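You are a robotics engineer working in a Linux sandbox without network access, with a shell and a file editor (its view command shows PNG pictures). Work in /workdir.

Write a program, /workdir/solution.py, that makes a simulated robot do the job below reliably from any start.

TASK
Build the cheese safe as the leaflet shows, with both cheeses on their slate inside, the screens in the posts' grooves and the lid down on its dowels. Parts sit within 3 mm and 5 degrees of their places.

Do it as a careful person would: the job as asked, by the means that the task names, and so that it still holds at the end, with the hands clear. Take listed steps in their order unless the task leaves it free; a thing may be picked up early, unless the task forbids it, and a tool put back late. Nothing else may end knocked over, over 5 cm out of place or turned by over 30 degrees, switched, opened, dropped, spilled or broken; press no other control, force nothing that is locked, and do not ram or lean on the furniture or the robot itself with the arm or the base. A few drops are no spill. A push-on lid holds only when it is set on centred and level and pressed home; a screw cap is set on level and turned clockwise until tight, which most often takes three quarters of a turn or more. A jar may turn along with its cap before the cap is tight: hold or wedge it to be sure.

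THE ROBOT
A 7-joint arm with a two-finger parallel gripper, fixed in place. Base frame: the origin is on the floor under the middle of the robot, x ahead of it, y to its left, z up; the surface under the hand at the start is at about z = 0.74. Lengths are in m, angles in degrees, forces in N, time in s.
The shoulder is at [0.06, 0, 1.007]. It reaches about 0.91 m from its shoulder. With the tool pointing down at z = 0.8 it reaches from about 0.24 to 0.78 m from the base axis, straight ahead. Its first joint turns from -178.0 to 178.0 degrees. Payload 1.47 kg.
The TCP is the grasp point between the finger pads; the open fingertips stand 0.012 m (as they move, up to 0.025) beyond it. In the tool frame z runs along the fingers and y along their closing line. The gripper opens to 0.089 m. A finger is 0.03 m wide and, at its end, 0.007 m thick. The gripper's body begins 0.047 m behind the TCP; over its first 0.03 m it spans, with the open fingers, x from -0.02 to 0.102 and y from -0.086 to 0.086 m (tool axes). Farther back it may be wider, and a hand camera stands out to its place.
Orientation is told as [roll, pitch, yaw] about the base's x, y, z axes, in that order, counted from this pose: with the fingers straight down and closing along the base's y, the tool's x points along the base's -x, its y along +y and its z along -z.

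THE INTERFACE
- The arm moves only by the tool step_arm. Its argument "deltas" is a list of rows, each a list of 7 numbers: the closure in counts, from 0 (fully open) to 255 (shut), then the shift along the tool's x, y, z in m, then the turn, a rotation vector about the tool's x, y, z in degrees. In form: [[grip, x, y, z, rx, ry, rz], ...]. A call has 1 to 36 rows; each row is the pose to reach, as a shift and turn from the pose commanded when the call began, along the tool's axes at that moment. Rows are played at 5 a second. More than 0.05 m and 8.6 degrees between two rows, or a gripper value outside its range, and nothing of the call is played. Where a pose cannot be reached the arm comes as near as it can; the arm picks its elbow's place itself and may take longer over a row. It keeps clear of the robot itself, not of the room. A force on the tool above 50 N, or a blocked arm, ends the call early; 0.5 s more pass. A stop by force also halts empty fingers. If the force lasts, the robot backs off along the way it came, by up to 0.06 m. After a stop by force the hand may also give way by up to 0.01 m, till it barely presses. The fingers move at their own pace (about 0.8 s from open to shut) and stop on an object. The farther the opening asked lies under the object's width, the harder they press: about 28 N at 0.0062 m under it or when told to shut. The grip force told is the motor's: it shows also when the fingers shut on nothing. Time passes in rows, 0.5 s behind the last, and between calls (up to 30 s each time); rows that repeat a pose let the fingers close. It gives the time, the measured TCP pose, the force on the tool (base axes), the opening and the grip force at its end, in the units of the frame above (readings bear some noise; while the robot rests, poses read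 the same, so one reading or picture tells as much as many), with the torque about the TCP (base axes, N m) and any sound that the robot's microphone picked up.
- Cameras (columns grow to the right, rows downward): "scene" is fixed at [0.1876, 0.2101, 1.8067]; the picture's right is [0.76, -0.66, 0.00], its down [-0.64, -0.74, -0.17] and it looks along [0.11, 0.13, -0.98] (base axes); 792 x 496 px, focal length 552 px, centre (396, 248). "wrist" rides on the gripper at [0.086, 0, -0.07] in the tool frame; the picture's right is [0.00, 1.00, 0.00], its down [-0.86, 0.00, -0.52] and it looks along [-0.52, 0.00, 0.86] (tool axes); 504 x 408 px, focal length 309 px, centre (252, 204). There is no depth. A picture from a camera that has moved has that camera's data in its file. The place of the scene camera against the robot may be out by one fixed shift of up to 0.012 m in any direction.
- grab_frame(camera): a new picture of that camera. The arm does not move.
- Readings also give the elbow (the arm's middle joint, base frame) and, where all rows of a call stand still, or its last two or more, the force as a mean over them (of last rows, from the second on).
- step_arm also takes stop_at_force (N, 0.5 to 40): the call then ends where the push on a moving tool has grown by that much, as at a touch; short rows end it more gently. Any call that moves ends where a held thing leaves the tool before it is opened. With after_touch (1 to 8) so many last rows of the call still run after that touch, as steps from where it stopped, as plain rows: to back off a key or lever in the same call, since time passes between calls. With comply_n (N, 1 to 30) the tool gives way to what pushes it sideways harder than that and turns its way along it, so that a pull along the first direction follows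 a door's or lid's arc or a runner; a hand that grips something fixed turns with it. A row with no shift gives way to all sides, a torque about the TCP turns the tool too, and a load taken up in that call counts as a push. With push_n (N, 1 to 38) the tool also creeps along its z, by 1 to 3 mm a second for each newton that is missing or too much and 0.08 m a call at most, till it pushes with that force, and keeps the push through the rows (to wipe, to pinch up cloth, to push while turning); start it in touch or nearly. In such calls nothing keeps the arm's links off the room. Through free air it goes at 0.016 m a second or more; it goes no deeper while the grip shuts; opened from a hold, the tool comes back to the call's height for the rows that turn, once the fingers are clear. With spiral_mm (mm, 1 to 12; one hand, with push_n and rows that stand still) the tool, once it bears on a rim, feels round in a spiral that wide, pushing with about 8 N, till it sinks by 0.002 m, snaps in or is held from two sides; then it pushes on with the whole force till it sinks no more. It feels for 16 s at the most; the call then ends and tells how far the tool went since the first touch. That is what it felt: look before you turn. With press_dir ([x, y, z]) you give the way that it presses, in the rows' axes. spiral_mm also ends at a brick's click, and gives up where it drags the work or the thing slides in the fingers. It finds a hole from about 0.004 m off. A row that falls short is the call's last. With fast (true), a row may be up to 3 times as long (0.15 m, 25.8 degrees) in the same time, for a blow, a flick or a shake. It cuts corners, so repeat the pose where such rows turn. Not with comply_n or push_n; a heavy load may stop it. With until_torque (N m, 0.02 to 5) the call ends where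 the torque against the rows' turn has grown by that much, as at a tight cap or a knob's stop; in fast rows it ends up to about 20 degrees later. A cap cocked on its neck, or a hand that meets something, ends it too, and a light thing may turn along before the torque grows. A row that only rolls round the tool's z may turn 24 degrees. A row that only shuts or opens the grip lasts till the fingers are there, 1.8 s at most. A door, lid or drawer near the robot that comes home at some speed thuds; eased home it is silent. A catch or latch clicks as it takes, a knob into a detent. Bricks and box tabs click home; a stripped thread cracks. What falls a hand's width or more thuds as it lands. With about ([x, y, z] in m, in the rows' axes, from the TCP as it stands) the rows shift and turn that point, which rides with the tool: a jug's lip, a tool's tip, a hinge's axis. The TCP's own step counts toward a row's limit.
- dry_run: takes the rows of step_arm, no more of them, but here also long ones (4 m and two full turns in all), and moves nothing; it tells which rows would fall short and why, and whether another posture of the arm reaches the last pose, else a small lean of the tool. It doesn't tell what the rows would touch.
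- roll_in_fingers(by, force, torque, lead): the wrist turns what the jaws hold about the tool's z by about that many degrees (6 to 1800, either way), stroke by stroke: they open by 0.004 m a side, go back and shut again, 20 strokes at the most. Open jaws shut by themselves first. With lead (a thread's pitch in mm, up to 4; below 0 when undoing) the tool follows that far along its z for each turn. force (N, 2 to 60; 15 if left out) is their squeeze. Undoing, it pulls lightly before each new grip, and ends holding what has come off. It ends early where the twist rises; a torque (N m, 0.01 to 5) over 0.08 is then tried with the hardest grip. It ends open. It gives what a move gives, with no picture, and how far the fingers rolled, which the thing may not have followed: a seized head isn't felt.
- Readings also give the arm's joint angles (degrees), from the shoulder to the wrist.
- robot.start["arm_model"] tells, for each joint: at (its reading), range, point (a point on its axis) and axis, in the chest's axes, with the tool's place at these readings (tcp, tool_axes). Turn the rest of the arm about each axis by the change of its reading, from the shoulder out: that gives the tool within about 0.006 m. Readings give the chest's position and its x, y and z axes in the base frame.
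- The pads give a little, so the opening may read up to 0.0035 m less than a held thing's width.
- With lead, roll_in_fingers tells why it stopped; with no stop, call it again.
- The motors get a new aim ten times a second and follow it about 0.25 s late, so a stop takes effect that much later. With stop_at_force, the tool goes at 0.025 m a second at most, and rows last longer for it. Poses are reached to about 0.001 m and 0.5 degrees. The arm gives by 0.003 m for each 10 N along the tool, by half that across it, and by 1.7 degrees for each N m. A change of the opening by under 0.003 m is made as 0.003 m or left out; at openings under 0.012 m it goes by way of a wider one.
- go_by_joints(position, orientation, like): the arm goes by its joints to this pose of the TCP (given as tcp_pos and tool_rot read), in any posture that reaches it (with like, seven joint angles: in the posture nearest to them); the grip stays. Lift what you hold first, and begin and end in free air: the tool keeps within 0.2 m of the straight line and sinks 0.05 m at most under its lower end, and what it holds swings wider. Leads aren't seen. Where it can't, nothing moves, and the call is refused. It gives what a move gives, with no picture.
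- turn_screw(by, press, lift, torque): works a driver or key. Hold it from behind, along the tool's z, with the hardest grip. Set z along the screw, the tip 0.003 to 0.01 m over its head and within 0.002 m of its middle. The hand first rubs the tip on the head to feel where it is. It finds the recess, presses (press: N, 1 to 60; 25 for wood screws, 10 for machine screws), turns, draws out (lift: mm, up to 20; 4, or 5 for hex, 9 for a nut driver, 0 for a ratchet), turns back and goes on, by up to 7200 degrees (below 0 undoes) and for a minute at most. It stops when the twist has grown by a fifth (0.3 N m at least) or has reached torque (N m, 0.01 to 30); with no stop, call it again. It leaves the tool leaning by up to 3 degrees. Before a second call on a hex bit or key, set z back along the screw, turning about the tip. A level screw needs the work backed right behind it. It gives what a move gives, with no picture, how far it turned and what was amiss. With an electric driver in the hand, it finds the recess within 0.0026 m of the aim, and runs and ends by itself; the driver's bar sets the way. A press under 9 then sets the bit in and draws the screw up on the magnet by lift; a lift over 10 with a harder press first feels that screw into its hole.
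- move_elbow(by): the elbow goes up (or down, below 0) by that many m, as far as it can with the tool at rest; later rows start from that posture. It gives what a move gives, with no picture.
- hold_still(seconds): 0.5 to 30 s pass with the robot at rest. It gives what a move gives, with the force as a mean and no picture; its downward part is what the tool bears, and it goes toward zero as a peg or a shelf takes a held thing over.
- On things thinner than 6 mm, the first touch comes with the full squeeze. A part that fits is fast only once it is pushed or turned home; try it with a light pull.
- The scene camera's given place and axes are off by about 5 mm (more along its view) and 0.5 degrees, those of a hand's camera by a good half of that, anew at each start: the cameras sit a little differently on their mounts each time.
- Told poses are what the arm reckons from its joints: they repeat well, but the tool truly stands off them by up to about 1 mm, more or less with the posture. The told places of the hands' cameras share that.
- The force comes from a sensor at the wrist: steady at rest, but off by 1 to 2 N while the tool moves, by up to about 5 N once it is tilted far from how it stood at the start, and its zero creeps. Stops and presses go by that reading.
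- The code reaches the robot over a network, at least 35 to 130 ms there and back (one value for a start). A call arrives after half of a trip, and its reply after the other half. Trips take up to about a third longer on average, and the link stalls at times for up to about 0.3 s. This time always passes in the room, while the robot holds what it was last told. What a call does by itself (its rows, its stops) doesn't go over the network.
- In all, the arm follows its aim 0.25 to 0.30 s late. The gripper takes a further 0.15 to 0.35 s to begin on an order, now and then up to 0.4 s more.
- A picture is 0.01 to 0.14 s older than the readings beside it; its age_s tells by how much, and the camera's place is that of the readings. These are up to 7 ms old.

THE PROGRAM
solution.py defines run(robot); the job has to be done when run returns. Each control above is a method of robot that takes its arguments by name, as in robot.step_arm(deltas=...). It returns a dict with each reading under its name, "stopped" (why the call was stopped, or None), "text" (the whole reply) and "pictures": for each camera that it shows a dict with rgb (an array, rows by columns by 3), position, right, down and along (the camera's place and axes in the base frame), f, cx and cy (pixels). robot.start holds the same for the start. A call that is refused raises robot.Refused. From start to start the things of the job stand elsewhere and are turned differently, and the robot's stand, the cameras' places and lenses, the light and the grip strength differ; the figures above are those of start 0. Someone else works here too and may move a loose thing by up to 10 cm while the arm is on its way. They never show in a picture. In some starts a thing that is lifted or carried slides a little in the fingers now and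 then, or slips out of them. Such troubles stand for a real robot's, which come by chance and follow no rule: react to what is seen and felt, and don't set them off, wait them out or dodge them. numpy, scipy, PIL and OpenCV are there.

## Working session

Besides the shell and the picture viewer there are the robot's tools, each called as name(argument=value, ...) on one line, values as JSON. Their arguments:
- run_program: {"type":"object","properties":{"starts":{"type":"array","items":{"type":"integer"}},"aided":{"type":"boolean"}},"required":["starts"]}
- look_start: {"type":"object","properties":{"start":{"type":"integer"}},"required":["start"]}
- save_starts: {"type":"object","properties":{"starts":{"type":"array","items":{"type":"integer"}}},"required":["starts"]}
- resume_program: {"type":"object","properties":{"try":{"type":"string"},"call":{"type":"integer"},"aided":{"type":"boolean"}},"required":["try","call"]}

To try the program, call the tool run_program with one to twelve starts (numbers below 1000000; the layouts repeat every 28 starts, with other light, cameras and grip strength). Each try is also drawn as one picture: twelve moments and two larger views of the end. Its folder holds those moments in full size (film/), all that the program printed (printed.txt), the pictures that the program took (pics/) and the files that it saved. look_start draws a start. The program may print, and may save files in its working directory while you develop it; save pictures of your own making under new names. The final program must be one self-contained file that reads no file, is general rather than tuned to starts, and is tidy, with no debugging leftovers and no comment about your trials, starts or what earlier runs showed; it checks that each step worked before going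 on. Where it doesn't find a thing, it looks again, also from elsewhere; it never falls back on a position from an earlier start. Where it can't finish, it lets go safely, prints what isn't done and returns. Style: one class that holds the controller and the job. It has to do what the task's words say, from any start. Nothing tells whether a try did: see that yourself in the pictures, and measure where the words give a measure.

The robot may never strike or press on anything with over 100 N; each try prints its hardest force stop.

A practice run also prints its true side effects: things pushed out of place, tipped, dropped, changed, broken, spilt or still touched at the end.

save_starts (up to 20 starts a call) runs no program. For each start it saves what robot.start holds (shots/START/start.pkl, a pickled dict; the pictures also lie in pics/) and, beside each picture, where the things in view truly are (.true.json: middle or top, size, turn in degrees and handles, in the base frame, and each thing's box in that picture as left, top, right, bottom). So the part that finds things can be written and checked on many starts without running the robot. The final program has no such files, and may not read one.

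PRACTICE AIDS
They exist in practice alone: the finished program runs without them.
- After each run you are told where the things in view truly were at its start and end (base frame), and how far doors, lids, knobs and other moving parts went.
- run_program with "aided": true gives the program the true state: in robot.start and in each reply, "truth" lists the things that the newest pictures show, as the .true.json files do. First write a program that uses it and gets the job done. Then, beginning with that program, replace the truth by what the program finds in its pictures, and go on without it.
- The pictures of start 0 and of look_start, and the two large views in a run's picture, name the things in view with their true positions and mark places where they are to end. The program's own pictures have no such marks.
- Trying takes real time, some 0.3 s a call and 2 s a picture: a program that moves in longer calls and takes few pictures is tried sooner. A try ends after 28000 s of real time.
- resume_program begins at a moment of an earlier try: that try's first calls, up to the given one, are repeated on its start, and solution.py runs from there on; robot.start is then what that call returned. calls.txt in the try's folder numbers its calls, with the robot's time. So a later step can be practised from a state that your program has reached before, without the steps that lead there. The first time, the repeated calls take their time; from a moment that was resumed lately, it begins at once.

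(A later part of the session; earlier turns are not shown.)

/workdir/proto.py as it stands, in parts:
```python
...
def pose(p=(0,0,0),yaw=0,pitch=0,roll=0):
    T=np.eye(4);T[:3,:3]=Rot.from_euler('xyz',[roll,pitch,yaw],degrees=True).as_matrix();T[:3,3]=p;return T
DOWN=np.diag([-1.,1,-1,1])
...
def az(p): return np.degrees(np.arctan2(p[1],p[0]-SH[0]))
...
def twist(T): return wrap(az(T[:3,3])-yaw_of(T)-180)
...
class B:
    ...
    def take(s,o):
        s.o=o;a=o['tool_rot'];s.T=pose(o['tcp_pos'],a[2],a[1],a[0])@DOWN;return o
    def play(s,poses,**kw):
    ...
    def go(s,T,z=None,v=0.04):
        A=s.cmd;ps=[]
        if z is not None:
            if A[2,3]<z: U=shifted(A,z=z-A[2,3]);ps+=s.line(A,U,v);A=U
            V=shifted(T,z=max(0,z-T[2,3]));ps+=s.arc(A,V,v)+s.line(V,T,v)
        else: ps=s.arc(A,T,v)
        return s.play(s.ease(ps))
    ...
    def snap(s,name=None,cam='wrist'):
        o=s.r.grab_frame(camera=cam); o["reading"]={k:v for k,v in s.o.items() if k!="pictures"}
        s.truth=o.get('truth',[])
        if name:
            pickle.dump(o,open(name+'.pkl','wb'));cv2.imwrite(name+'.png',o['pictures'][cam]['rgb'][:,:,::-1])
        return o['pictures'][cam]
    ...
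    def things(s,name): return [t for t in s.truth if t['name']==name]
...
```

```bash
cd /workdir && ls && cat proto.py && cat job0.py
```

```text
base.py
cal11.npy
col.py
crop.py
dist.py
exp1.py
fitlib.py
job0.py
lay.py
m1.py
m2.py
m3.py
m4.py
m5.py
m6.py
m7.py
mont.py
pics
proto.py
runs
shots
solution.py
start0
tile.py
v
import numpy as np, cv2, pickle
from scipy.spatial.transform import Rotation as Rot
np.set_printoptions(precision=4,suppress=True,linewidth=170)
SH=np.array([0.06,0,1.007])
def pose(p=(0,0,0),yaw=0,pitch=0,roll=0):
    T=np.eye(4);T[:3,:3]=Rot.from_euler('xyz',[roll,pitch,yaw],degrees=True).as_matrix();T[:3,3]=p;return T
DOWN=np.diag([-1.,1,-1,1])
inv=np.linalg.inv
def shifted(T,x=0,y=0,z=0):
    T=T.copy();T[:3,3]+=(x,y,z);return T
def az(p): return np.degrees(np.arctan2(p[1],p[0]-SH[0]))
def rad(p): return np.hypot(p[0]-SH[0],p[1])
def wrap(a): return (a+180)%360-180
def yaw_of(T): return np.degrees(np.arctan2(-T[0,1],T[1,1]))
def twist(T): return wrap(az(T[:3,3])-yaw_of(T)-180)
def stretch(T):
    d=T[:3,3]-0.247*T[:3,2]-SH; a=d@T[:3,2]
    return np.hypot(a,np.linalg.norm(d-a*T[:3,2])-0.076)
def cnt(w): return int(np.clip(round(255*(1-w/0.0889)),0,255))
class B:
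    def __init__(s,robot):
        s.r=robot; s.g=0; s.take(robot.start); s.cmd=s.T.copy(); s.truth=robot.start.get('truth',[]); s.n=0
    def take(s,o):
        s.o=o;a=o['tool_rot'];s.T=pose(o['tcp_pos'],a[2],a[1],a[0])@DOWN;return o
    def play(s,poses,**kw):
        for i in range(0,len(poses),36):
            part=poses[i:i+36];rows=[]
            for P in part:
                D=inv(s.cmd)@P
                rows.append([s.g,*map(float,D[:3,3]),*map(float,Rot.from_matrix(D[:3,:3]).as_rotvec(degrees=True))])
            o=s.take(s.r.step_arm(deltas=rows,**kw));P=part[-1]
            D=inv(P)@s.T;rv=Rot.from_matrix(D[:3,:3]).as_rotvec()
            if o['stopped'] or 'out of reach' in o['text'] or np.linalg.norm(D[:3,3])>0.004:
                s.cmd=s.T.copy()
                if 'changed by as much' not in o['text']: print('  !',o['stopped'],'t',o['t'],o['tcp_pos'],'reach' if 'out of reach' in o['text'] else '',o.get('sound'),D[:3,3])
                return False
            E=np.eye(4);E[:3,:3]=Rot.from_rotvec(rv*.3).as_matrix();E[:3,3]=D[:3,3]*.3;s.cmd=P@E
        return True
    def line(s,A,B,v=0.04,w=8):
        rv=Rot.from_matrix(A[:3,:3].T@B[:3,:3]).as_rotvec();d=B[:3,3]-A[:3,3]
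        n=int(max(1,np.ceil(np.linalg.norm(d)/v),np.ceil(np.degrees(np.linalg.norm(rv))/w)));out=[]
        for k in np.arange(1,n+1)/n:
            P=np.eye(4);P[:3,:3]=A[:3,:3]@Rot.from_rotvec(rv*k).as_matrix();P[:3,3]=A[:3,3]+d*k;out.append(P)
        return out
    def move(s,T,v=0.04,**kw): return s.play(s.line(s.cmd,T,v),**kw)
    def arc(s,A,B,v=0.04):
        def split(T):
            p=T[:3,3];L=T[:3,:3]@(pose(yaw=yaw_of(T))@DOWN)[:3,:3].T
            L=pose(yaw=-az(p))[:3,:3]@Rot.from_matrix(L).as_rotvec()
            return np.r_[rad(p),az(p),p[2],twist(T),L]
        def join(q):
            Z=pose(yaw=q[1])[:3,:3];T=pose(Z@[q[0],0,0]+[SH[0],0,q[2]],q[1]-q[3]-180)@DOWN
            T[:3,:3]=Rot.from_rotvec(Z@q[4:]).as_matrix()@T[:3,:3];return T
        a,b=split(A),split(B);d=b-a
        n=int(max(1,np.ceil(np.linalg.norm([d[0],d[2],np.radians(d[1])*max(a[0],b[0])])/v),np.ceil(np.hypot(d[1]-d[3],np.degrees(np.linalg.norm(d[4:])))/7.5)))
        return [join(a+d*k/n) for k in range(1,n+1)]
    def go(s,T,z=None,v=0.04):
        A=s.cmd;ps=[]
        if z is not None:
            if A[2,3]<z: U=shifted(A,z=z-A[2,3]);ps+=s.line(A,U,v);A=U
            V=shifted(T,z=max(0,z-T[2,3]));ps+=s.arc(A,V,v)+s.line(V,T,v)
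        else: ps=s.arc(A,T,v)
        return s.play(s.ease(ps))
    def reach(s,G,lim=0.643):
        a=np.radians(az(G[:3,3]));ax=np.array([np.sin(a),-np.cos(a),0]);H=G
        for l in np.arange(0,40,.25):
            H=G.copy();H[:3,:3]=Rot.from_rotvec(ax*l,degrees=True).as_matrix()@G[:3,:3]
            if stretch(H)<lim: break
        return H
    def ease(s,ps):
        out=[];A=s.cmd
        for Q in ps:
            Q=s.reach(Q);out+=s.line(A,Q,0.048,8.4);A=Q
        return out
    def grip(s,w):
        s.g=cnt(w);s.play([s.cmd]);return s.o['opening']
    def snap(s,name=None,cam='wrist'):
        o=s.r.grab_frame(camera=cam); o["reading"]={k:v for k,v in s.o.items() if k!="pictures"}
        s.truth=o.get('truth',[])
        if name:
            pickle.dump(o,open(name+'.pkl','wb'));cv2.imwrite(name+'.png',o['pictures'][cam]['rgb'][:,:,::-1])
        return o['pictures'][cam]
    def say(s,t):
        o=s.o; print(t,'t',o['t'],'p',o['tcp_pos'],o['tool_rot'],'F',o['force'],'T',o['wrist_torque'],'open',o['opening'],o['gripper_force'],'el',o['elbow'][2],o.get('sound') or '')
    def things(s,name): return [t for t in s.truth if t['name']==name]
    def best(s,T,step=180,want=0):
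        c=[T@pose(yaw=a) for a in range(0,360,step)]
        return min(c,key=lambda P:abs(twist(P)-want))
def P(t,z=None):
    c=t['centre'];return pose([c[0],c[1],c[2] if z is None else z],t['yaw'])
class J(B):
    def note(s,tag,cam='wrist',name=None):
        s.snap(name,cam)
        for t in s.truth:
            old=[u for u in s.known if u['name']==t['name']]
            if not old: s.known.append(t);continue
            u=min(old,key=lambda u:np.linalg.norm(np.subtract(u['centre'],t['centre'])))
            d=np.linalg.norm(np.subtract(u['centre'],t['centre']))
            if t['name']==s.held and np.linalg.norm(np.subtract(t['centre'],s.T[:3,3]))<0.09 and s.o['opening']>0.003 and s.o['gripper_force']>1.5:
                rel=inv(s.T)@np.r_[t['centre'],1]
                print('   held',tag,t['name'],rel[:3],'yaw',round(wrap(t['yaw']-yaw_of(s.T)),1),'tilt',t['tilt'],'open',s.o['opening'],'t',s.o['t']);s.rel=rel[:3];continue
            if d>0.002 and t['name']==s.held and s.cur is not None: u=s.cur
            if d>0.002: print('   MOVED' if u is not s.cur else '   put',tag,t['name'],u['centre'],u['yaw'],'->',t['centre'],t['yaw'],t['tilt'],'t',s.o['t'])
            u.update(t)
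    def K(s,name): return sorted([t for t in s.known if t['name']==name],key=lambda t:rad(t['centre']))
    def base(s): return P(s.K('cheese safe base')[0],0.76)
    def lean(s,G,lim=0.640,up=0.03):
        a=az(G[:3,3]);ax=np.array([np.sin(np.radians(a)),-np.cos(np.radians(a)),0])
        for l in range(40):
            H=G.copy();H[:3,:3]=Rot.from_rotvec(ax*l,degrees=True).as_matrix()@G[:3,:3]
            if max(stretch(H),stretch(shifted(H,z=up)))<lim: break
        return H,l
    def pick(s,t,f,op,shut=0,up=0.04,zs=0.94):
        s.cur=t;s.held=None;s.g=cnt(op)
        for _ in range(4):
            c=list(t['centre']);G=f(t)
            s.go(G@pose((0,0,-up)),zs);s.note('pre',name=f'{s.n:02d}a')
            if np.linalg.norm(np.subtract(c,t['centre']))<0.002: break
        if not s.move(G,stop_at_force=5): s.say('blocked');return None
        s.grip(shut);s.held=t['name'];s.say('grip '+t['name']);return G
    def lift(s,z):
        s.move(shifted(s.cmd,z=0.025),v=0.015) and s.go(shifted(s.cmd,z=max(0,z-s.cmd[2,3])));s.note('lifted',name=f'{s.n:02d}b')
        if s.o['opening']<0.003 or s.o['gripper_force']<1.5: s.say('LOST in lift');s.lost();return False
        return True
    def lost(s):
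        s.go(shifted(s.cmd,z=0.08));s.note('lost',name=f'{s.n:02d}x');s.note('lost','scene',f'{s.n:02d}y');s.n+=1
    def put(s,f,over,zs,op,force=5):
        H=f();s.go(shifted(H,z=over),zs);s.note('over',name=f'{s.n:02d}c')
        if s.o['opening']<0.003 or s.o['gripper_force']<1.5: s.say('LOST in carry');s.lost();return False
        H=f();s.go(shifted(H,z=over));s.move(shifted(H,z=-0.003),stop_at_force=force);print('  put dz',round(s.T[2,3]-H[2,3],4),s.o['force'],s.o['opening'])
        s.snap(f'{s.n:02d}d')
        s.grip(op);s.go(shifted(s.cmd,z=0.05));s.g=cnt(op);h=s.held
        s.o['opening']=0;s.note('after',name=f'{s.n:02d}e');print('  in base',inv(s.base())@np.r_[s.cur['centre'],1],wrap(s.cur['yaw']-s.K('cheese safe base')[0]['yaw']),s.cur['tilt']);s.n+=1
    def run(s):
        s.known=[dict(t) for t in s.truth];s.held=None;s.cur=None
        for a in (15,45,80):
            s.go(pose((0.06+0.52*np.cos(np.radians(a)),0.52*np.sin(np.radians(a)),1.12),a-180,-10)@DOWN,1.05)
            s.snap(f'S{a}')
            for t in s.truth:
                if not any(u['name']==t['name'] and np.linalg.norm(np.subtract(u['centre'],t['centre']))<0.01 for u in s.known): s.known.append(dict(t));print('new',t)
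        corners=sorted([(x,y) for x in(-.085,.085) for y in(-.065,.065)],key=lambda c:-rad((s.base()@[*c,0,1])))
        for t,c in zip(s.K('grooved post'),corners):
            l=-12 if rad(s.base()@[*c,0,1])>0.68 else 0
            L=pose(pitch=l)
            if stretch(s.best(s.base()@pose((*c,0.10))@DOWN,90)@L)>stretch(s.best(s.base()@pose((*c,0.10))@DOWN,90)@inv(L)): L=inv(L)
            if s.pick(t,lambda t:s.best(P(t,0.86)@DOWN)@L,0.045) is None or not s.lift(1.02): continue
            s.put(lambda:s.best(s.base()@pose((*c,0.10))@DOWN,90)@L,0.02,1.02,0.045)
        t=s.K('cheese slate')[0]
        G=s.pick(t,lambda t:s.best(P(t,0.812)@DOWN,90),0.05)
        if G is not None and s.lift(0.98):
            D=inv(P(t,0.74))@G
            s.put(lambda:min([s.base()@pose(yaw=a)@D for a in(0,180)],key=lambda T:abs(twist(T))),0.015,0.98,0.045)
        for name,x,w in (('round cheese',-.038,0.044),('square cheese',.038,0.042)):
            t=s.K(name)[0]
            G=s.pick(t,lambda t:s.best(P(t,0.765)@DOWN,90),0.07,shut=w-0.0025,up=0.06)
            if G is not None and s.lift(0.94): s.put(lambda:s.best(s.base()@pose((x,0,0.031))@DOWN),0.01,0.94,0.06,3)
        sides=[((x,0),90) for x in(-.085,.085)]+[((0,y),0) for y in(-.065,.065)]
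        for t,(c,a) in zip(s.K('short screen')+s.K('long screen'),sides):
            def f(t):
                F=s.best(P(t,0.862)@DOWN)
                for l in range(40):
                    H=min([F@pose(roll=sg*l)@pose((0,0,-0.005 if l<3 else -0.019)) for sg in(1,-1)],key=stretch)
                    if stretch(shifted(H,z=0.03))<0.643: break
                s.l=l;return H
            G=s.pick(t,f,0.022,up=0.03,zs=0.93)
            if G is None: continue
            if s.l>=3:
                print('  lean',s.l);s.move(shifted(G,z=0.03),v=0.01)
                F=s.best(P(t,0.862)@DOWN);n=F[:3,1]*np.sign(-F[:2,1]@(F[:2,3]-SH[:2]))
                k=1 if t is s.K('long screen')[-1] and rad(t['centre'])>0.75 else 0
                Q=shifted(F,*(n*(0.06+0.04*k)),);s.move(shifted(Q,z=0.048),v=0.02);s.snap(f'{s.n:02d}r')
                s.move(shifted(Q,z=0.03),stop_at_force=3);s.say('stand');s.grip(0.013);s.move(shifted(Q,z=0.025));s.grip(0);s.say('regrip')
            s.move(shifted(s.cmd,z=0.025),v=0.015)
            if not s.lift(1.02): continue
            s.put(lambda:s.best(s.base()@pose((*c,0.119),a)@DOWN),0.132,1.02,0.022)
        t=s.K('cheese safe lid')[0]
        G=s.pick(t,lambda t:s.lean(pose((*t['centre'][:2],0.784),az(t['centre'])-180)@DOWN)[0],0.06)
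        if G is not None:
            D=inv(P(t,0.74))@G
            s.move(shifted(G,z=0.05),v=0.02);s.note('lid')
            if s.o['opening']>0.003: s.put(lambda:min([s.base()@pose((0,0,0.116),a)@D for a in(0,180)],key=lambda T:abs(twist(T))),0.02,0.96,0.06,12)
            else: s.lost()
        s.go(shifted(s.cmd,z=0.05));s.note('end',name='end')
def run(robot): J(robot).run()
```

```bash
cd /workdir && cat exp1.py | head -80; cat lay.py; cat mont.py; cat crop.py; ls runs; ls runs/011_start1 | head -100; ls shots/0 shots/0/pics; cat shots/0/pics/*scene.true.json | head -c 3500
```

```text
import builtins
LOG=open('log.txt','w')
def print(*a): builtins.print(*a,file=LOG,flush=True)
def joints(b,T):
    p=T[:3,3];e=Rot.from_matrix((T@DOWN)[:3,:3]).as_euler('xyz',degrees=True)
    o=b.r.go_by_joints(position=[float(x) for x in p],orientation=[float(x) for x in e],like=[float(az(p)),10,0,90,0,80,float(twist(T))])
    b.take(o);b.cmd=b.T.copy();print('joints',o['joint angles'],o['stopped'],o['t'],p-b.T[:3,3])
def run(robot):
    b=B(robot);tr=list(b.truth)
    for a in (45,75):
        joints(b,pose((0.06+0.5*np.cos(np.radians(a)),0.5*np.sin(np.radians(a)),1.1),a-180)@DOWN)
    b.snap();tr=b.truth
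    parts=[t for t in tr if t['name']=='grooved post' or 'screen' in t['name'] and 'holder' not in t['name'] and rad(t['centre'])<0.70]
    for k in range(40):
        if not parts: break
        t=parts[k%len(parts)];post='post' in t['name']
        G=b.best(P(t,0.851 if post else 0.851)@DOWN);op=0.045 if post else 0.02;b.g=cnt(op)
        if k%4==0: b.go(shifted(b.cmd,z=0.03));joints(b,b.reach(shifted(G,z=0.13),0.63))
        b.go(shifted(G,z=0.06),0.92)
        if not b.move(G,stop_at_force=5): b.say('blocked');b.go(shifted(G,z=0.06));parts.remove(t);continue
        b.grip(0);t0=b.o['t']
        ok=b.move(shifted(G,z=0.03),v=0.01,stop_at_force=10) and b.go(shifted(G,z=0.10),v=0.012)
        if ok: ok=b.go(shifted(G,z=0.06))
        if not ok or b.o['opening']<0.003:
            b.say('LOST');b.go(shifted(G,z=0.13));b.snap(f'x{k}')
            print(k,'was',t['name'],t['centre'],'now',[(u['centre'],u['yaw'],u['tilt']) for u in b.truth if u['name']==t['name'] and (u['tilt']>0 or np.linalg.norm(np.subtract(u['centre'],t['centre']))<0.02)])
            if not any(u['tilt']==0 and np.linalg.norm(np.subtract(u['centre'],t['centre']))<0.003 for u in b.truth): parts.remove(t)
            continue
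        b.move(shifted(G,z=-0.002),stop_at_force=4);dz=b.T[2,3]-G[2,3]
        if dz>0.002: b.snap(f'y{k}');print(k,t['name'],'dz %.4f'%dz,[(u['centre'],u['tilt']) for u in b.truth if u['name']==t['name'] and np.linalg.norm(np.subtract(u['centre'],t['centre']))<0.03],t['centre'])
        if dz>0.002 and not any(u['tilt']==0 and np.linalg.norm(np.subtract(u['centre'],t['centre']))<0.003 for u in b.truth):
            b.move(shifted(G,z=-0.002),stop_at_force=10)
        b.grip(op);b.go(shifted(G,z=0.06))
    print('cycles',k+1)
import json,glob,numpy as np,cv2
def things(s):
    out=[]
    for c in ('scene','wrist'):
        for t in json.load(open(f'shots/{s}/pics/000_{c}.true.json'))['things']:
            if not any(u['name']==t['name'] and u['centre']==t['centre'] for u in out): out.append(t)
    return out
if __name__=='__main__':
    ims=[]
    for s in range(28):
        im=np.full((480,480,3),255,np.uint8);sc=380
        P=lambda p:(int(340-p[1]*sc),int(380-p[0]*sc))
        cv2.circle(im,P((.06,0)),int(.705*sc),(0,0,255),1);cv2.circle(im,P((.06,0)),3,(0,0,0),-1)
        for t in things(s):
            a=np.radians(t['yaw']);R=np.array([[np.cos(a),-np.sin(a)],[np.sin(a),np.cos(a)]])
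            q=np.array([[1,1],[1,-1],[-1,-1],[-1,1]])*np.array(t['size'][:2])/2@R.T+t['centre'][:2]
            cv2.polylines(im,[np.array([P(p) for p in q])],True,(0,0,0),1,cv2.LINE_AA)
        cv2.putText(im,str(s),(5,25),0,.8,(0,128,0),2);ims.append(im)
        print(s,[(t['name'],t['centre'],t['yaw']) for t in things(s) if 'leaf' in t['name']])
    cv2.imwrite('v/a.png',np.vstack([np.hstack(ims[i:i+4]) for i in range(0,12,4)]))
    cv2.imwrite('v/b.png',np.vstack([np.hstack(ims[i:i+4]) for i in range(12,28,4)]))
import sys,cv2,numpy as np,os
# mont.py out cols scale files
out,cols,sc=sys.argv[1],int(sys.argv[2]),float(sys.argv[3])
ims=[]
for f in sys.argv[4:]:
    im=cv2.imread(f); im=cv2.resize(im,None,fx=sc,fy=sc,interpolation=cv2.INTER_CUBIC if sc>1 else cv2.INTER_AREA)
    cv2.putText(im,os.path.basename(f)[:-4],(5,18),0,0.6,(0,255,0),2); ims.append(im)
h=max(i.shape[0] for i in ims); w=max(i.shape[1] for i in ims)
ims=[cv2.copyMakeBorder(i,0,h-i.shape[0],0,w-i.shape[1],0) for i in ims]
while len(ims)%cols: ims.append(ims[0]*0)
cv2.imwrite(out,np.vstack([np.hstack(ims[i:i+cols]) for i in range(0,len(ims),cols)]),[cv2.IMWRITE_JPEG_QUALITY,92])
import sys,cv2,numpy as np
out=sys.argv[1];H=int(sys.argv[2]);ims=[]
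for a in sys.argv[3:]:
    f,x0,y0,x1,y1=a.split(',');im=cv2.imread(f)[int(y0):int(y1),int(x0):int(x1)];s=H/im.shape[0];ims.append(cv2.resize(im,(int(im.shape[1]*s),H),interpolation=cv2.INTER_CUBIC))
cv2.imwrite(out,np.hstack(ims),[cv2.IMWRITE_JPEG_QUALITY,92])
002_start1
004_start11
005_start11
006_start11
007_start11
008_start11
009_start5
010_start0
010_start5
011_start1
011_start10
011_start11
011_start12
011_start13
011_start2
011_start3
011_start4
011_start6
011_start7
011_start8
011_start9
012_start11
012_start12
012_start13
012_start6
012_start7
012_start9
00a.pkl
00a.png
00b.pkl
00b.png
00c.pkl
00c.png
00d.pkl
00d.png
00e.pkl
00e.png
01a.pkl
01a.png
01b.pkl
01b.png
01c.pkl
01c.png
01d.pkl
01d.png
01e.pkl
01e.png
02a.pkl
02a.png
02b.pkl
02b.png
02c.pkl
02c.png
02d.pkl
02d.png
02e.pkl
02e.png
03a.pkl
03a.png
03b.pkl
03b.png
03c.pkl
03c.png
03d.pkl
03d.png
03e.pkl
03e.png
04a.pkl
04a.png
04b.pkl
04b.png
04c.pkl
04c.png
04d.pkl
04d.png
04e.pkl
04e.png
05a.pkl
05a.png
05b.pkl
05b.png
05c.pkl
05c.png
05d.pkl
05d.png
05e.pkl
05e.png
06a.pkl
06a.png
06b.pkl
06b.png
06c.pkl
06c.png
06d.pkl
06d.png
06e.pkl
06e.png
07a.pkl
07a.png
07b.pkl
07b.png
07c.pkl
07c.png
07d.pkl
07d.png
07e.pkl
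07e.png
08a.pkl
08a.png
08b.pkl
08b.png
08c.pkl
08c.png
08d.pkl
08d.png
08e.pkl
08e.png
09a.pkl
09a.png
09b.pkl
09b.png
09c.pkl
09c.png
09d.pkl
09d.png
09e.pkl
09e.png
shots/0:
pics
start.pkl

shots/0/pics:
000_scene.json
000_scene.png
000_scene.true.json
000_wrist.json
000_wrist.png
000_wrist.true.json
{"time_s": 0.0, "things": [{"name": "cheese safe base", "centre": [0.383, 0.409, 0.75], "size": [0.216, 0.176, 0.02], "yaw": 159.0, "tilt": 0, "foot_top_z": [0.74, 0.76], "box": [337, 143, 471, 240]}, {"name": "grooved post", "centre": [0.017, 0.567, 0.818], "size": [0.024, 0.024, 0.14], "yaw": -45.0, "tilt": 0, "foot_top_z": [0.748, 0.887], "box": [176, 243, 211, 266]}, {"name": "grooved post", "centre": [0.058, 0.527, 0.818], "size": [0.024, 0.024, 0.14], "yaw": -45.0, "tilt": 0, "foot_top_z": [0.748, 0.887], "box": [209, 245, 242, 269]}, {"name": "grooved post", "centre": [0.099, 0.486, 0.818], "size": [0.024, 0.024, 0.14], "yaw": -45.0, "tilt": 0, "foot_top_z": [0.748, 0.887], "box": [243, 248, 272, 271]}, {"name": "grooved post", "centre": [0.14, 0.445, 0.818], "size": [0.024, 0.024, 0.14], "yaw": -45.0, "tilt": 0, "foot_top_z": [0.748, 0.887], "box": [277, 250, 302, 273]}, {"name": "short screen", "centre": [0.148, 0.592, 0.805], "size": [0.116, 0.006, 0.114], "yaw": -48.0, "tilt": 0, "foot_top_z": [0.748, 0.862], "box": [205, 188, 282, 213]}, {"name": "short screen", "centre": [0.178, 0.619, 0.805], "size": [0.116, 0.006, 0.114], "yaw": -48.0, "tilt": 0, "foot_top_z": [0.748, 0.862], "box": [209, 167, 285, 194]}, {"name": "long screen", "centre": [0.208, 0.645, 0.805], "size": [0.156, 0.006, 0.114], "yaw": -48.0, "tilt": 0, "foot_top_z": [0.748, 0.862], "box": [202, 144, 298, 175]}, {"name": "long screen", "centre": [0.237, 0.672, 0.805], "size": [0.156, 0.006, 0.114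], "yaw": -48.0, "tilt": 0, "foot_top_z": [0.748, 0.862], "box": [206, 123, 301, 156]}, {"name": "cheese slate", "centre": [0.434, 0.145, 0.775], "size": [0.136, 0.094, 0.071], "yaw": 33.0, "tilt": 0, "foot_top_z": [0.74, 0.811], "box": [493, 246, 544, 327]}, {"name": "round cheese", "centre": [0.495, 0.008, 0.755], "size": [0.044, 0.044, 0.031], "yaw": 113.0, "tilt": 0, "foot_top_z": [0.74, 0.771], "box": [573, 307, 600, 331]}, {"name": "square cheese", "centre": [0.638, 0.083, 0.753], "size": [0.042, 0.042, 0.026], "yaw": 57.0, "tilt": 0, "foot_top_z": [0.74, 0.766], "box": [598, 229, 626, 254]}, {"name": "cheese safe lid", "centre": [0.599, 0.25, 0.762], "size": [0.216, 0.176, 0.044], "yaw": -48.0, "tilt": 0, "foot_top_z": [0.74, 0.784], "box": [479, 144, 595, 242]}, {"name": "post holder", "centre": [0.079, 0.506, 0.75], "size": [0.23, 0.064, 0.02], "yaw": -45.0, "tilt": 0, "foot_top_z": [0.74, 0.76], "box": [189, 242, 313, 285]}]}
```

```bash
cd /workdir && python mont.py v/m.jpg 3 1 runs/011_start1/{S15,S45,S80,00a,00b,00c,00e,04a,04c}.png && python mont.py v/m2.jpg 3 1 runs/011_start1/{05a,05c,06e,07a,07c,09c,10e,11a,11c}.png; cat fitlib.py | head -80
```

```text
import pickle,glob,numpy as np,cv2
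from base import rot
from scipy.spatial.transform import Rotation as Rot
from scipy.optimize import least_squares
from scipy.ndimage import map_coordinates
np.set_printoptions(precision=4,suppress=True,linewidth=150)
def load(f):
    o=pickle.load(open(f,'rb')); w=list(o['pictures'].values())[0]
    C=np.c_[w['right'],w['down'],w['along']]; u,s,vt=np.linalg.svd(C); C=u@vt
    return dict(C=C,t=np.array(w['position']),f=w['f'],cx=w['cx'],cy=w['cy'],rgb=w['rgb'],im=w['rgb'].astype(np.float32),rd=o.get('reading'),name=f)
def proj(v,P,c):
    C=v['C']@Rot.from_rotvec(c[:3]).as_matrix(); t=v['t']+v['C']@c[3:6]
    q=(P-t)@C; xy=q[:,:2]/q[:,2:]
    f=v['f']*(1+(c[6] if len(c)>6 else 0))
    if len(c)>7: xy=xy*(1+c[7]*(xy**2).sum(1,keepdims=True))
    return xy*f+[v['cx']-.5,v['cy']-.5]
def poly(pts,step=0.003,closed=True,margin=0.001):
    pts=np.array(pts,float);P=[];T=[]
    for i in range(len(pts) if closed else len(pts)-1):
        a,b=pts[i],pts[(i+1)%len(pts)];L=np.linalg.norm(b-a);t=(b-a)/L
        n=step if step>=1 else max(2,int(L/step))
        for s in np.linspace(margin,L-margin,n):P.append(a+s*t);T.append(t)
    return np.array(P),np.array(T)
def rect(a,b,z,x=0,y=0): return [(x-a,y-b,z),(x+a,y-b,z),(x+a,y+b,z),(x-a,y+b,z)]
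def search(v,uv,n,r):
    s=np.arange(-r-1,r+1.01,0.5); xy=uv[:,None]+n[:,None]*s[None,:,None]
    pr=np.stack([map_coordinates(v['im'][...,k],[xy[...,1],xy[...,0]],order=1,mode='nearest') for k in range(3)],-1)
    g=np.linalg.norm(pr[:,2:]-pr[:,:-2],axis=2); s=s[1:-1]
    k=np.clip(g.argmax(1),1,len(s)-2);i=np.arange(len(g))
    a,b,c=g[i,k-1],g[i,k],g[i,k+1]
    return s[k]+0.5*np.clip(0.5*(a-c)/np.minimum(a-2*b+c,-1e-6),-1,1),b
def fmask(uv):
    x=np.abs(uv[:,0]-252);y=uv[:,1]
    return (x<248)&(y>3)&(y<404)&~((x>105)&(y>250))
def fit(views,model,x0,cal0,free_cal,radii=(8,4,2,2),show=None,mask=fmask):
    x=np.array(x0,float);cal=np.array(cal0,float);nx=len(x)
    for r in radii:
        obs=[]
        P,T=model(x)
        for v in views:
            uv=proj(v,P,cal);d=proj(v,P+T*1e-4,cal)-uv;n=np.c_[-d[:,1],d[:,0]];n/=np.linalg.norm(n,axis=1,keepdims=True)
            s,g=search(v,uv,n,r);ok=mask(uv)&(g>8)
            obs.append((ok,(uv+n*s[:,None])[ok],n[ok]))
        def res(z):
            c=cal.copy();c[free_cal]=z[nx:];P,_=model(z[:nx])
            return np.concatenate([((proj(v,P[ok],c)-q)*n).sum(1) for v,(ok,q,n) in zip(views,obs)])
        o=least_squares(res,np.r_[x,cal[free_cal]],loss='cauchy',f_scale=max(.3,r/6),x_scale='jac')
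        x=o.x[:nx];cal[free_cal]=o.x[nx:]
    print('med res',np.median(np.abs(o.fun)),len(o.fun))
    if show: draw(views,model(x)[0],cal,show)
    return x,cal,obs
def draw(views,P,cal,name,sc=4,cols=2):
    ims=[]
    for v in views:
        uv=proj(v,P,cal);lo=np.clip(uv.min(0)-8,0,[480,380]).astype(int);hi=np.clip(uv.max(0)+8,20,[504,408]).astype(int)
        s=min(900/(hi-lo).max(),12)
        im=cv2.resize(v['rgb'][lo[1]:hi[1],lo[0]:hi[0],::-1],None,fx=s,fy=s,interpolation=cv2.INTER_CUBIC)
        for p in (uv-lo+.5)*s-.5: cv2.circle(im,(int(round(p[0])),int(round(p[1]))),1,(255,0,255),-1)
        ims.append(im)
    h=max(i.shape[0] for i in ims); w=max(i.shape[1] for i in ims)
    ims=[cv2.copyMakeBorder(i,0,h-i.shape[0],0,w-i.shape[1],0) for i in ims]
    while len(ims)%cols: ims.append(ims[0]*0)
    cv2.imwrite(name,np.vstack([np.hstack(ims[i:i+cols]) for i in range(0,len(ims),cols)]))
def place(x,PT):
    R=Rot.from_euler('z',x[2],degrees=True).as_matrix()
    P=np.vstack([p[0] for p in PT]);T=np.vstack([p[1] for p in PT])
    return P@R.T+[x[0],x[1],0],T@R.T
```

View /workdir/v/m.jpg

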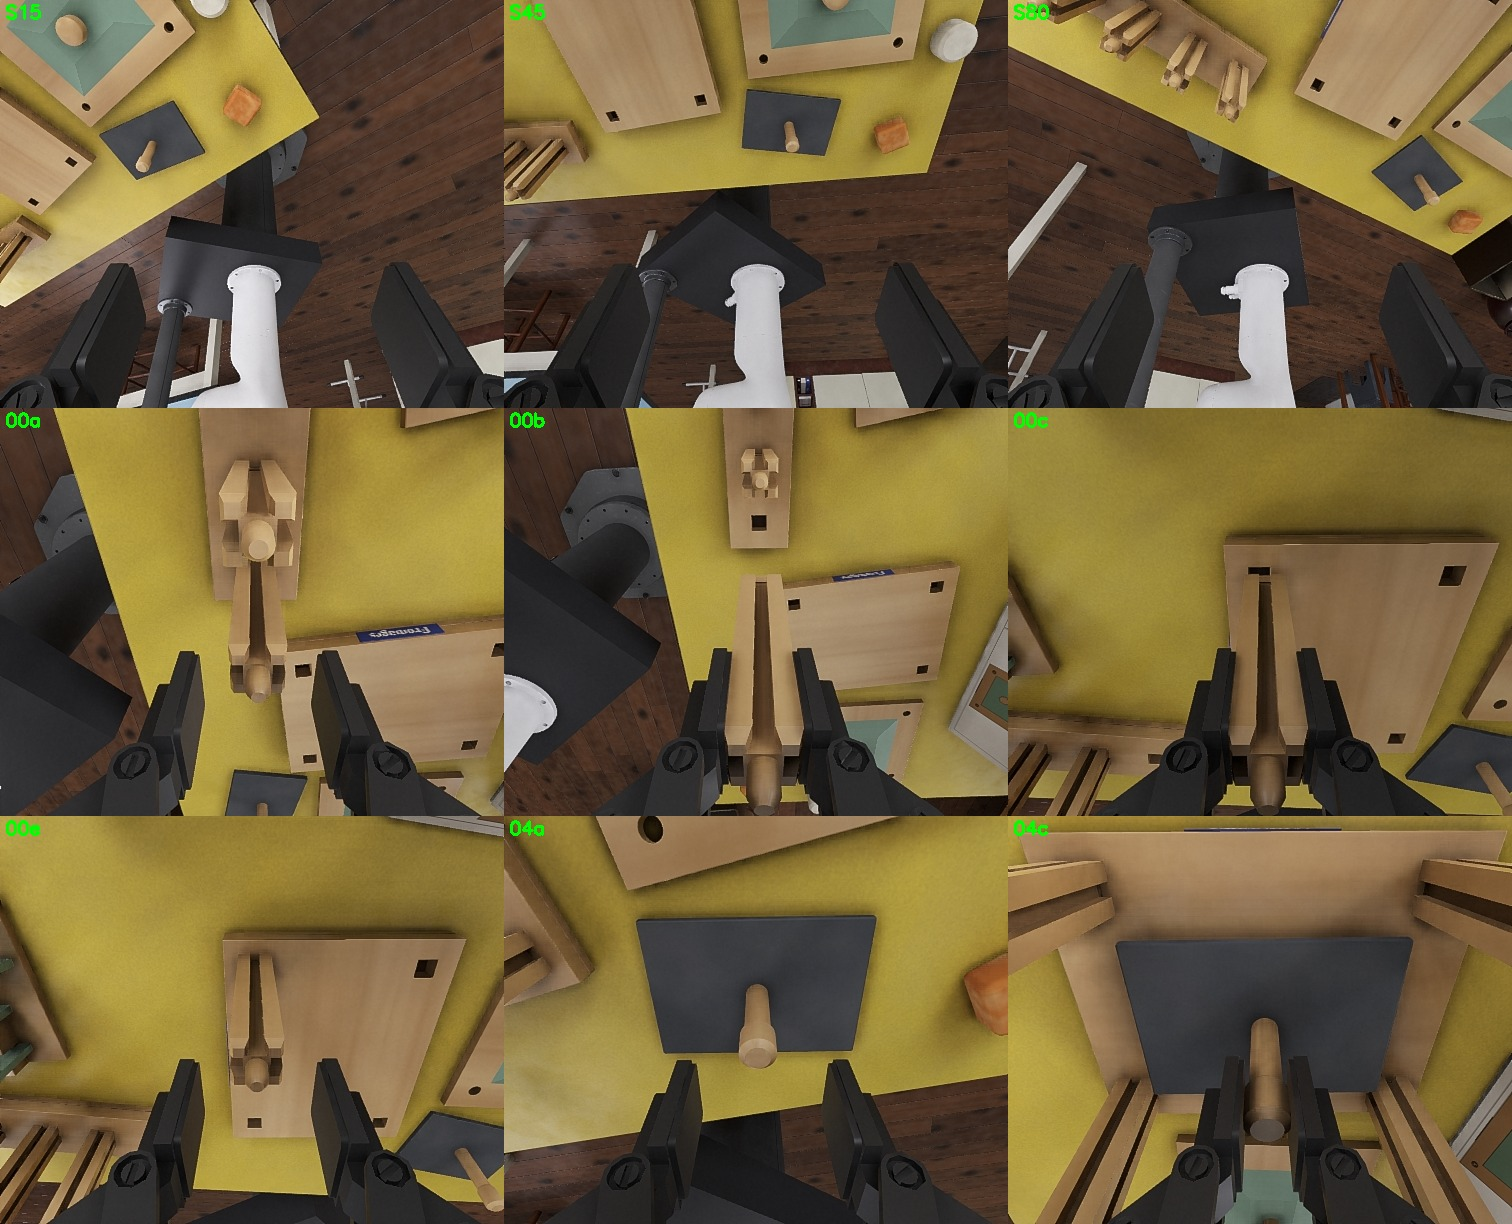

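View /workdir/v/m2.jpg

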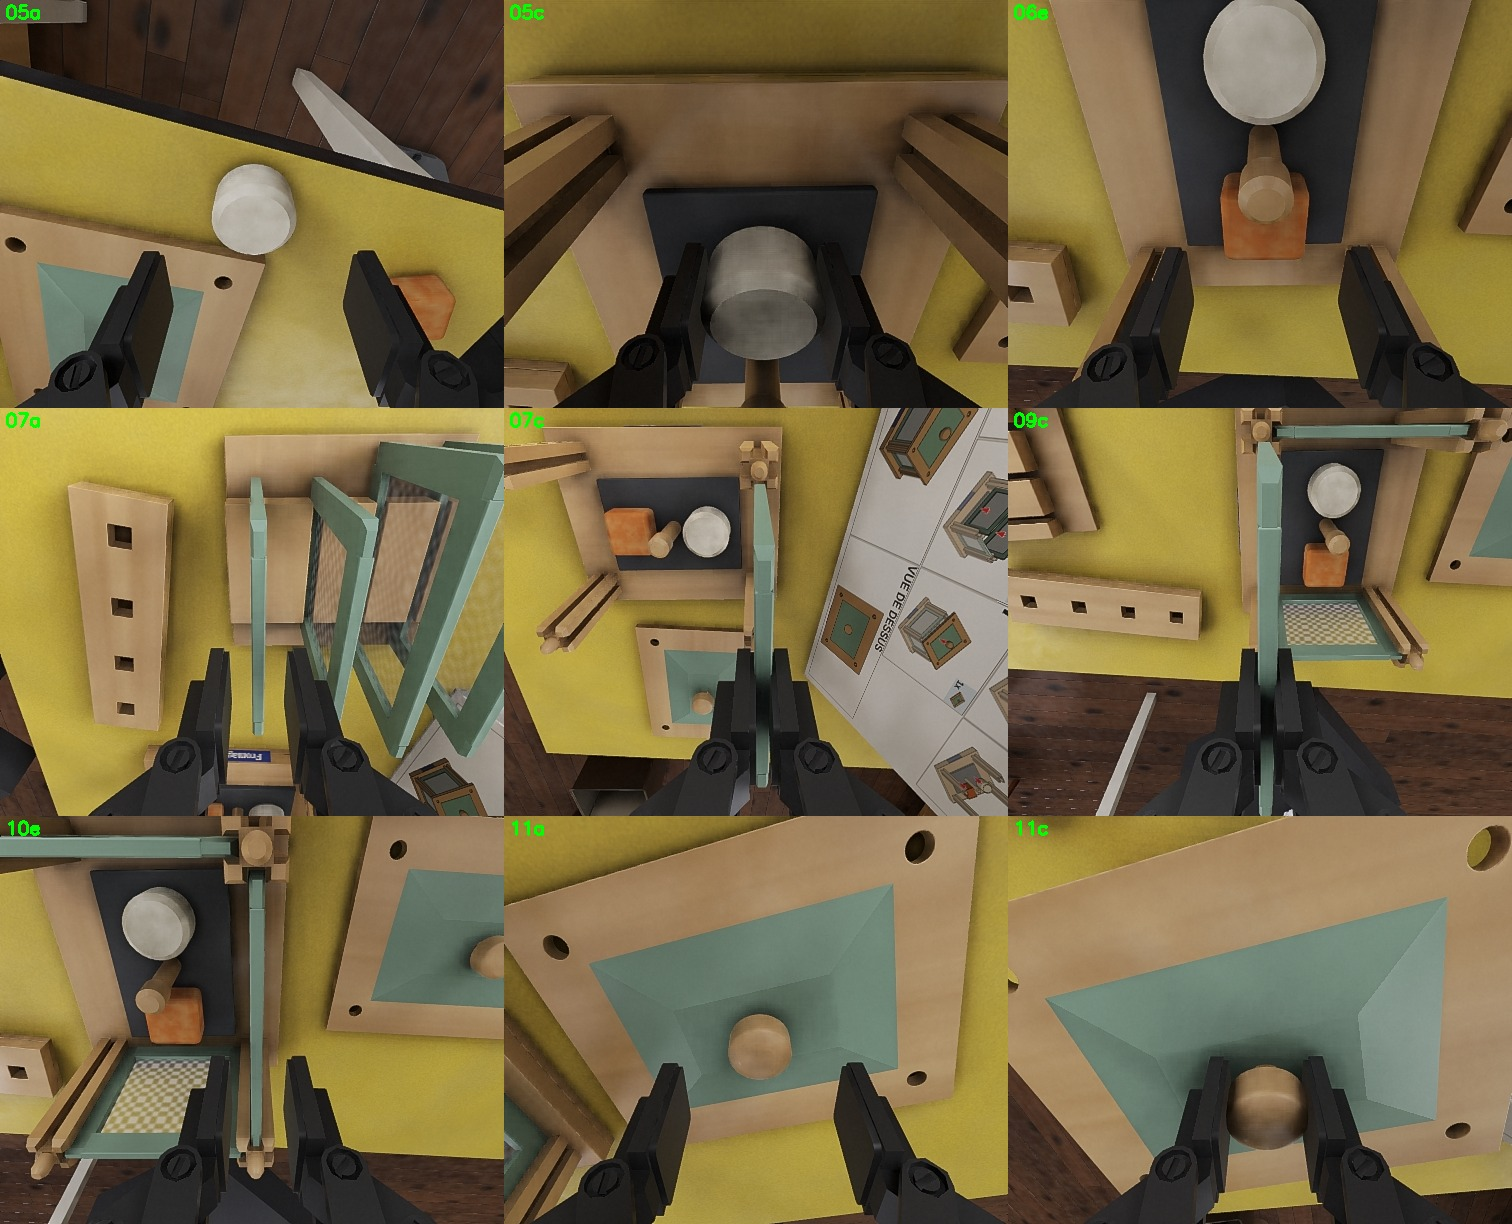

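View /workdir/start0/pics/000_scene.png

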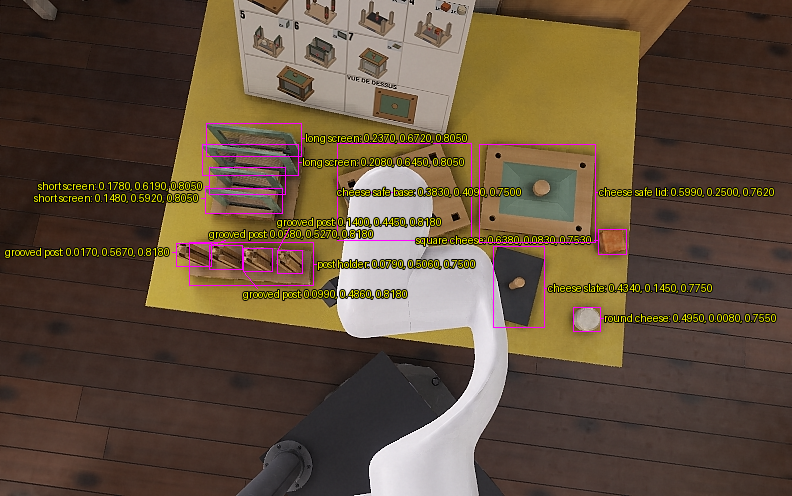

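```bash
cd /workdir && cat > exp2.py <<'EOF'
import builtins
LOG=open('log.txt','w')
def print(*a): builtins.print(*a,file=LOG,flush=True)
def joints(b,T):
    p=T[:3,3];e=Rot.from_matrix((T@DOWN)[:3,:3]).as_euler('xyz',degrees=True)
    o=b.r.go_by_joints(position=[float(x) for x in p],orientation=[float(x) for x in e],like=[float(az(p)),10,0,90,0,80,float(twist(T))])
    b.take(o);b.cmd=b.T.copy();print('joints',o['joint angles'],o['stopped'],o['t'],p-b.T[:3,3])
def run(robot):
    b=B(robot);tr=list(b.truth)
    for k,a in enumerate((78,47,16)):
        T=pose((0.06+0.52*np.cos(np.radians(a)),0.52*np.sin(np.radians(a)),1.11),a-180,28)@DOWN
        if k==0: joints(b,T)
        else: b.go(T)
        b.play([b.cmd]);b.snap(f'S{k}');tr+=b.truth
    b.snap('SC','scene')
    c=[t for t in tr if t['name']=='cheese safe base'][0]['centre']
    for k,(tw,z) in enumerate(((-90,0.99),(90,0.99),(0,0.92))):
        T=pose((c[0],c[1],z),az(c)-180-tw)@DOWN@pose((0.03,0,0))
        b.go(T,0.99);b.play([b.cmd]);b.snap(f'C{k}')
EOF
cat proto.py exp2.py > solution.py; python - <<'EOF'
from lay import things
import numpy as np,collections
R=collections.defaultdict(list)
for s in range(28):
    for t in things(s):
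        c=t['centre'];R[t['name']].append((np.hypot(c[0]-.06,c[1]),np.degrees(np.arctan2(c[1],c[0]-.06))))
for k,v in R.items():
    v=np.array(v);print(k,len(v),v.min(0).round(2),v.max(0).round(2))
EOF
```

```text
cheese safe base 28 [ 0.44 21.36] [ 0.61 67.39]
grooved post 112 [ 0.39 54.58] [  0.66 107.81]
short screen 56 [ 0.54 49.74] [ 0.71 90.6 ]
long screen 56 [ 0.61 44.47] [ 0.78 87.28]
cheese slate 28 [ 0.34 -7.89] [ 0.57 49.19]
round cheese 28 [  0.3  -23.02] [ 0.62 67.81]
square cheese 28 [  0.34 -33.52] [ 0.68 56.26]
cheese safe lid 28 [  0.54 -12.99] [ 0.79 53.1 ]
post holder 21 [ 0.45 60.68] [  0.59 100.68]
screen holder 20 [ 0.59 48.34] [ 0.72 88.09]
cheese safe leaflet 6 [ 0.78 21.98] [ 0.88 49.68]
```

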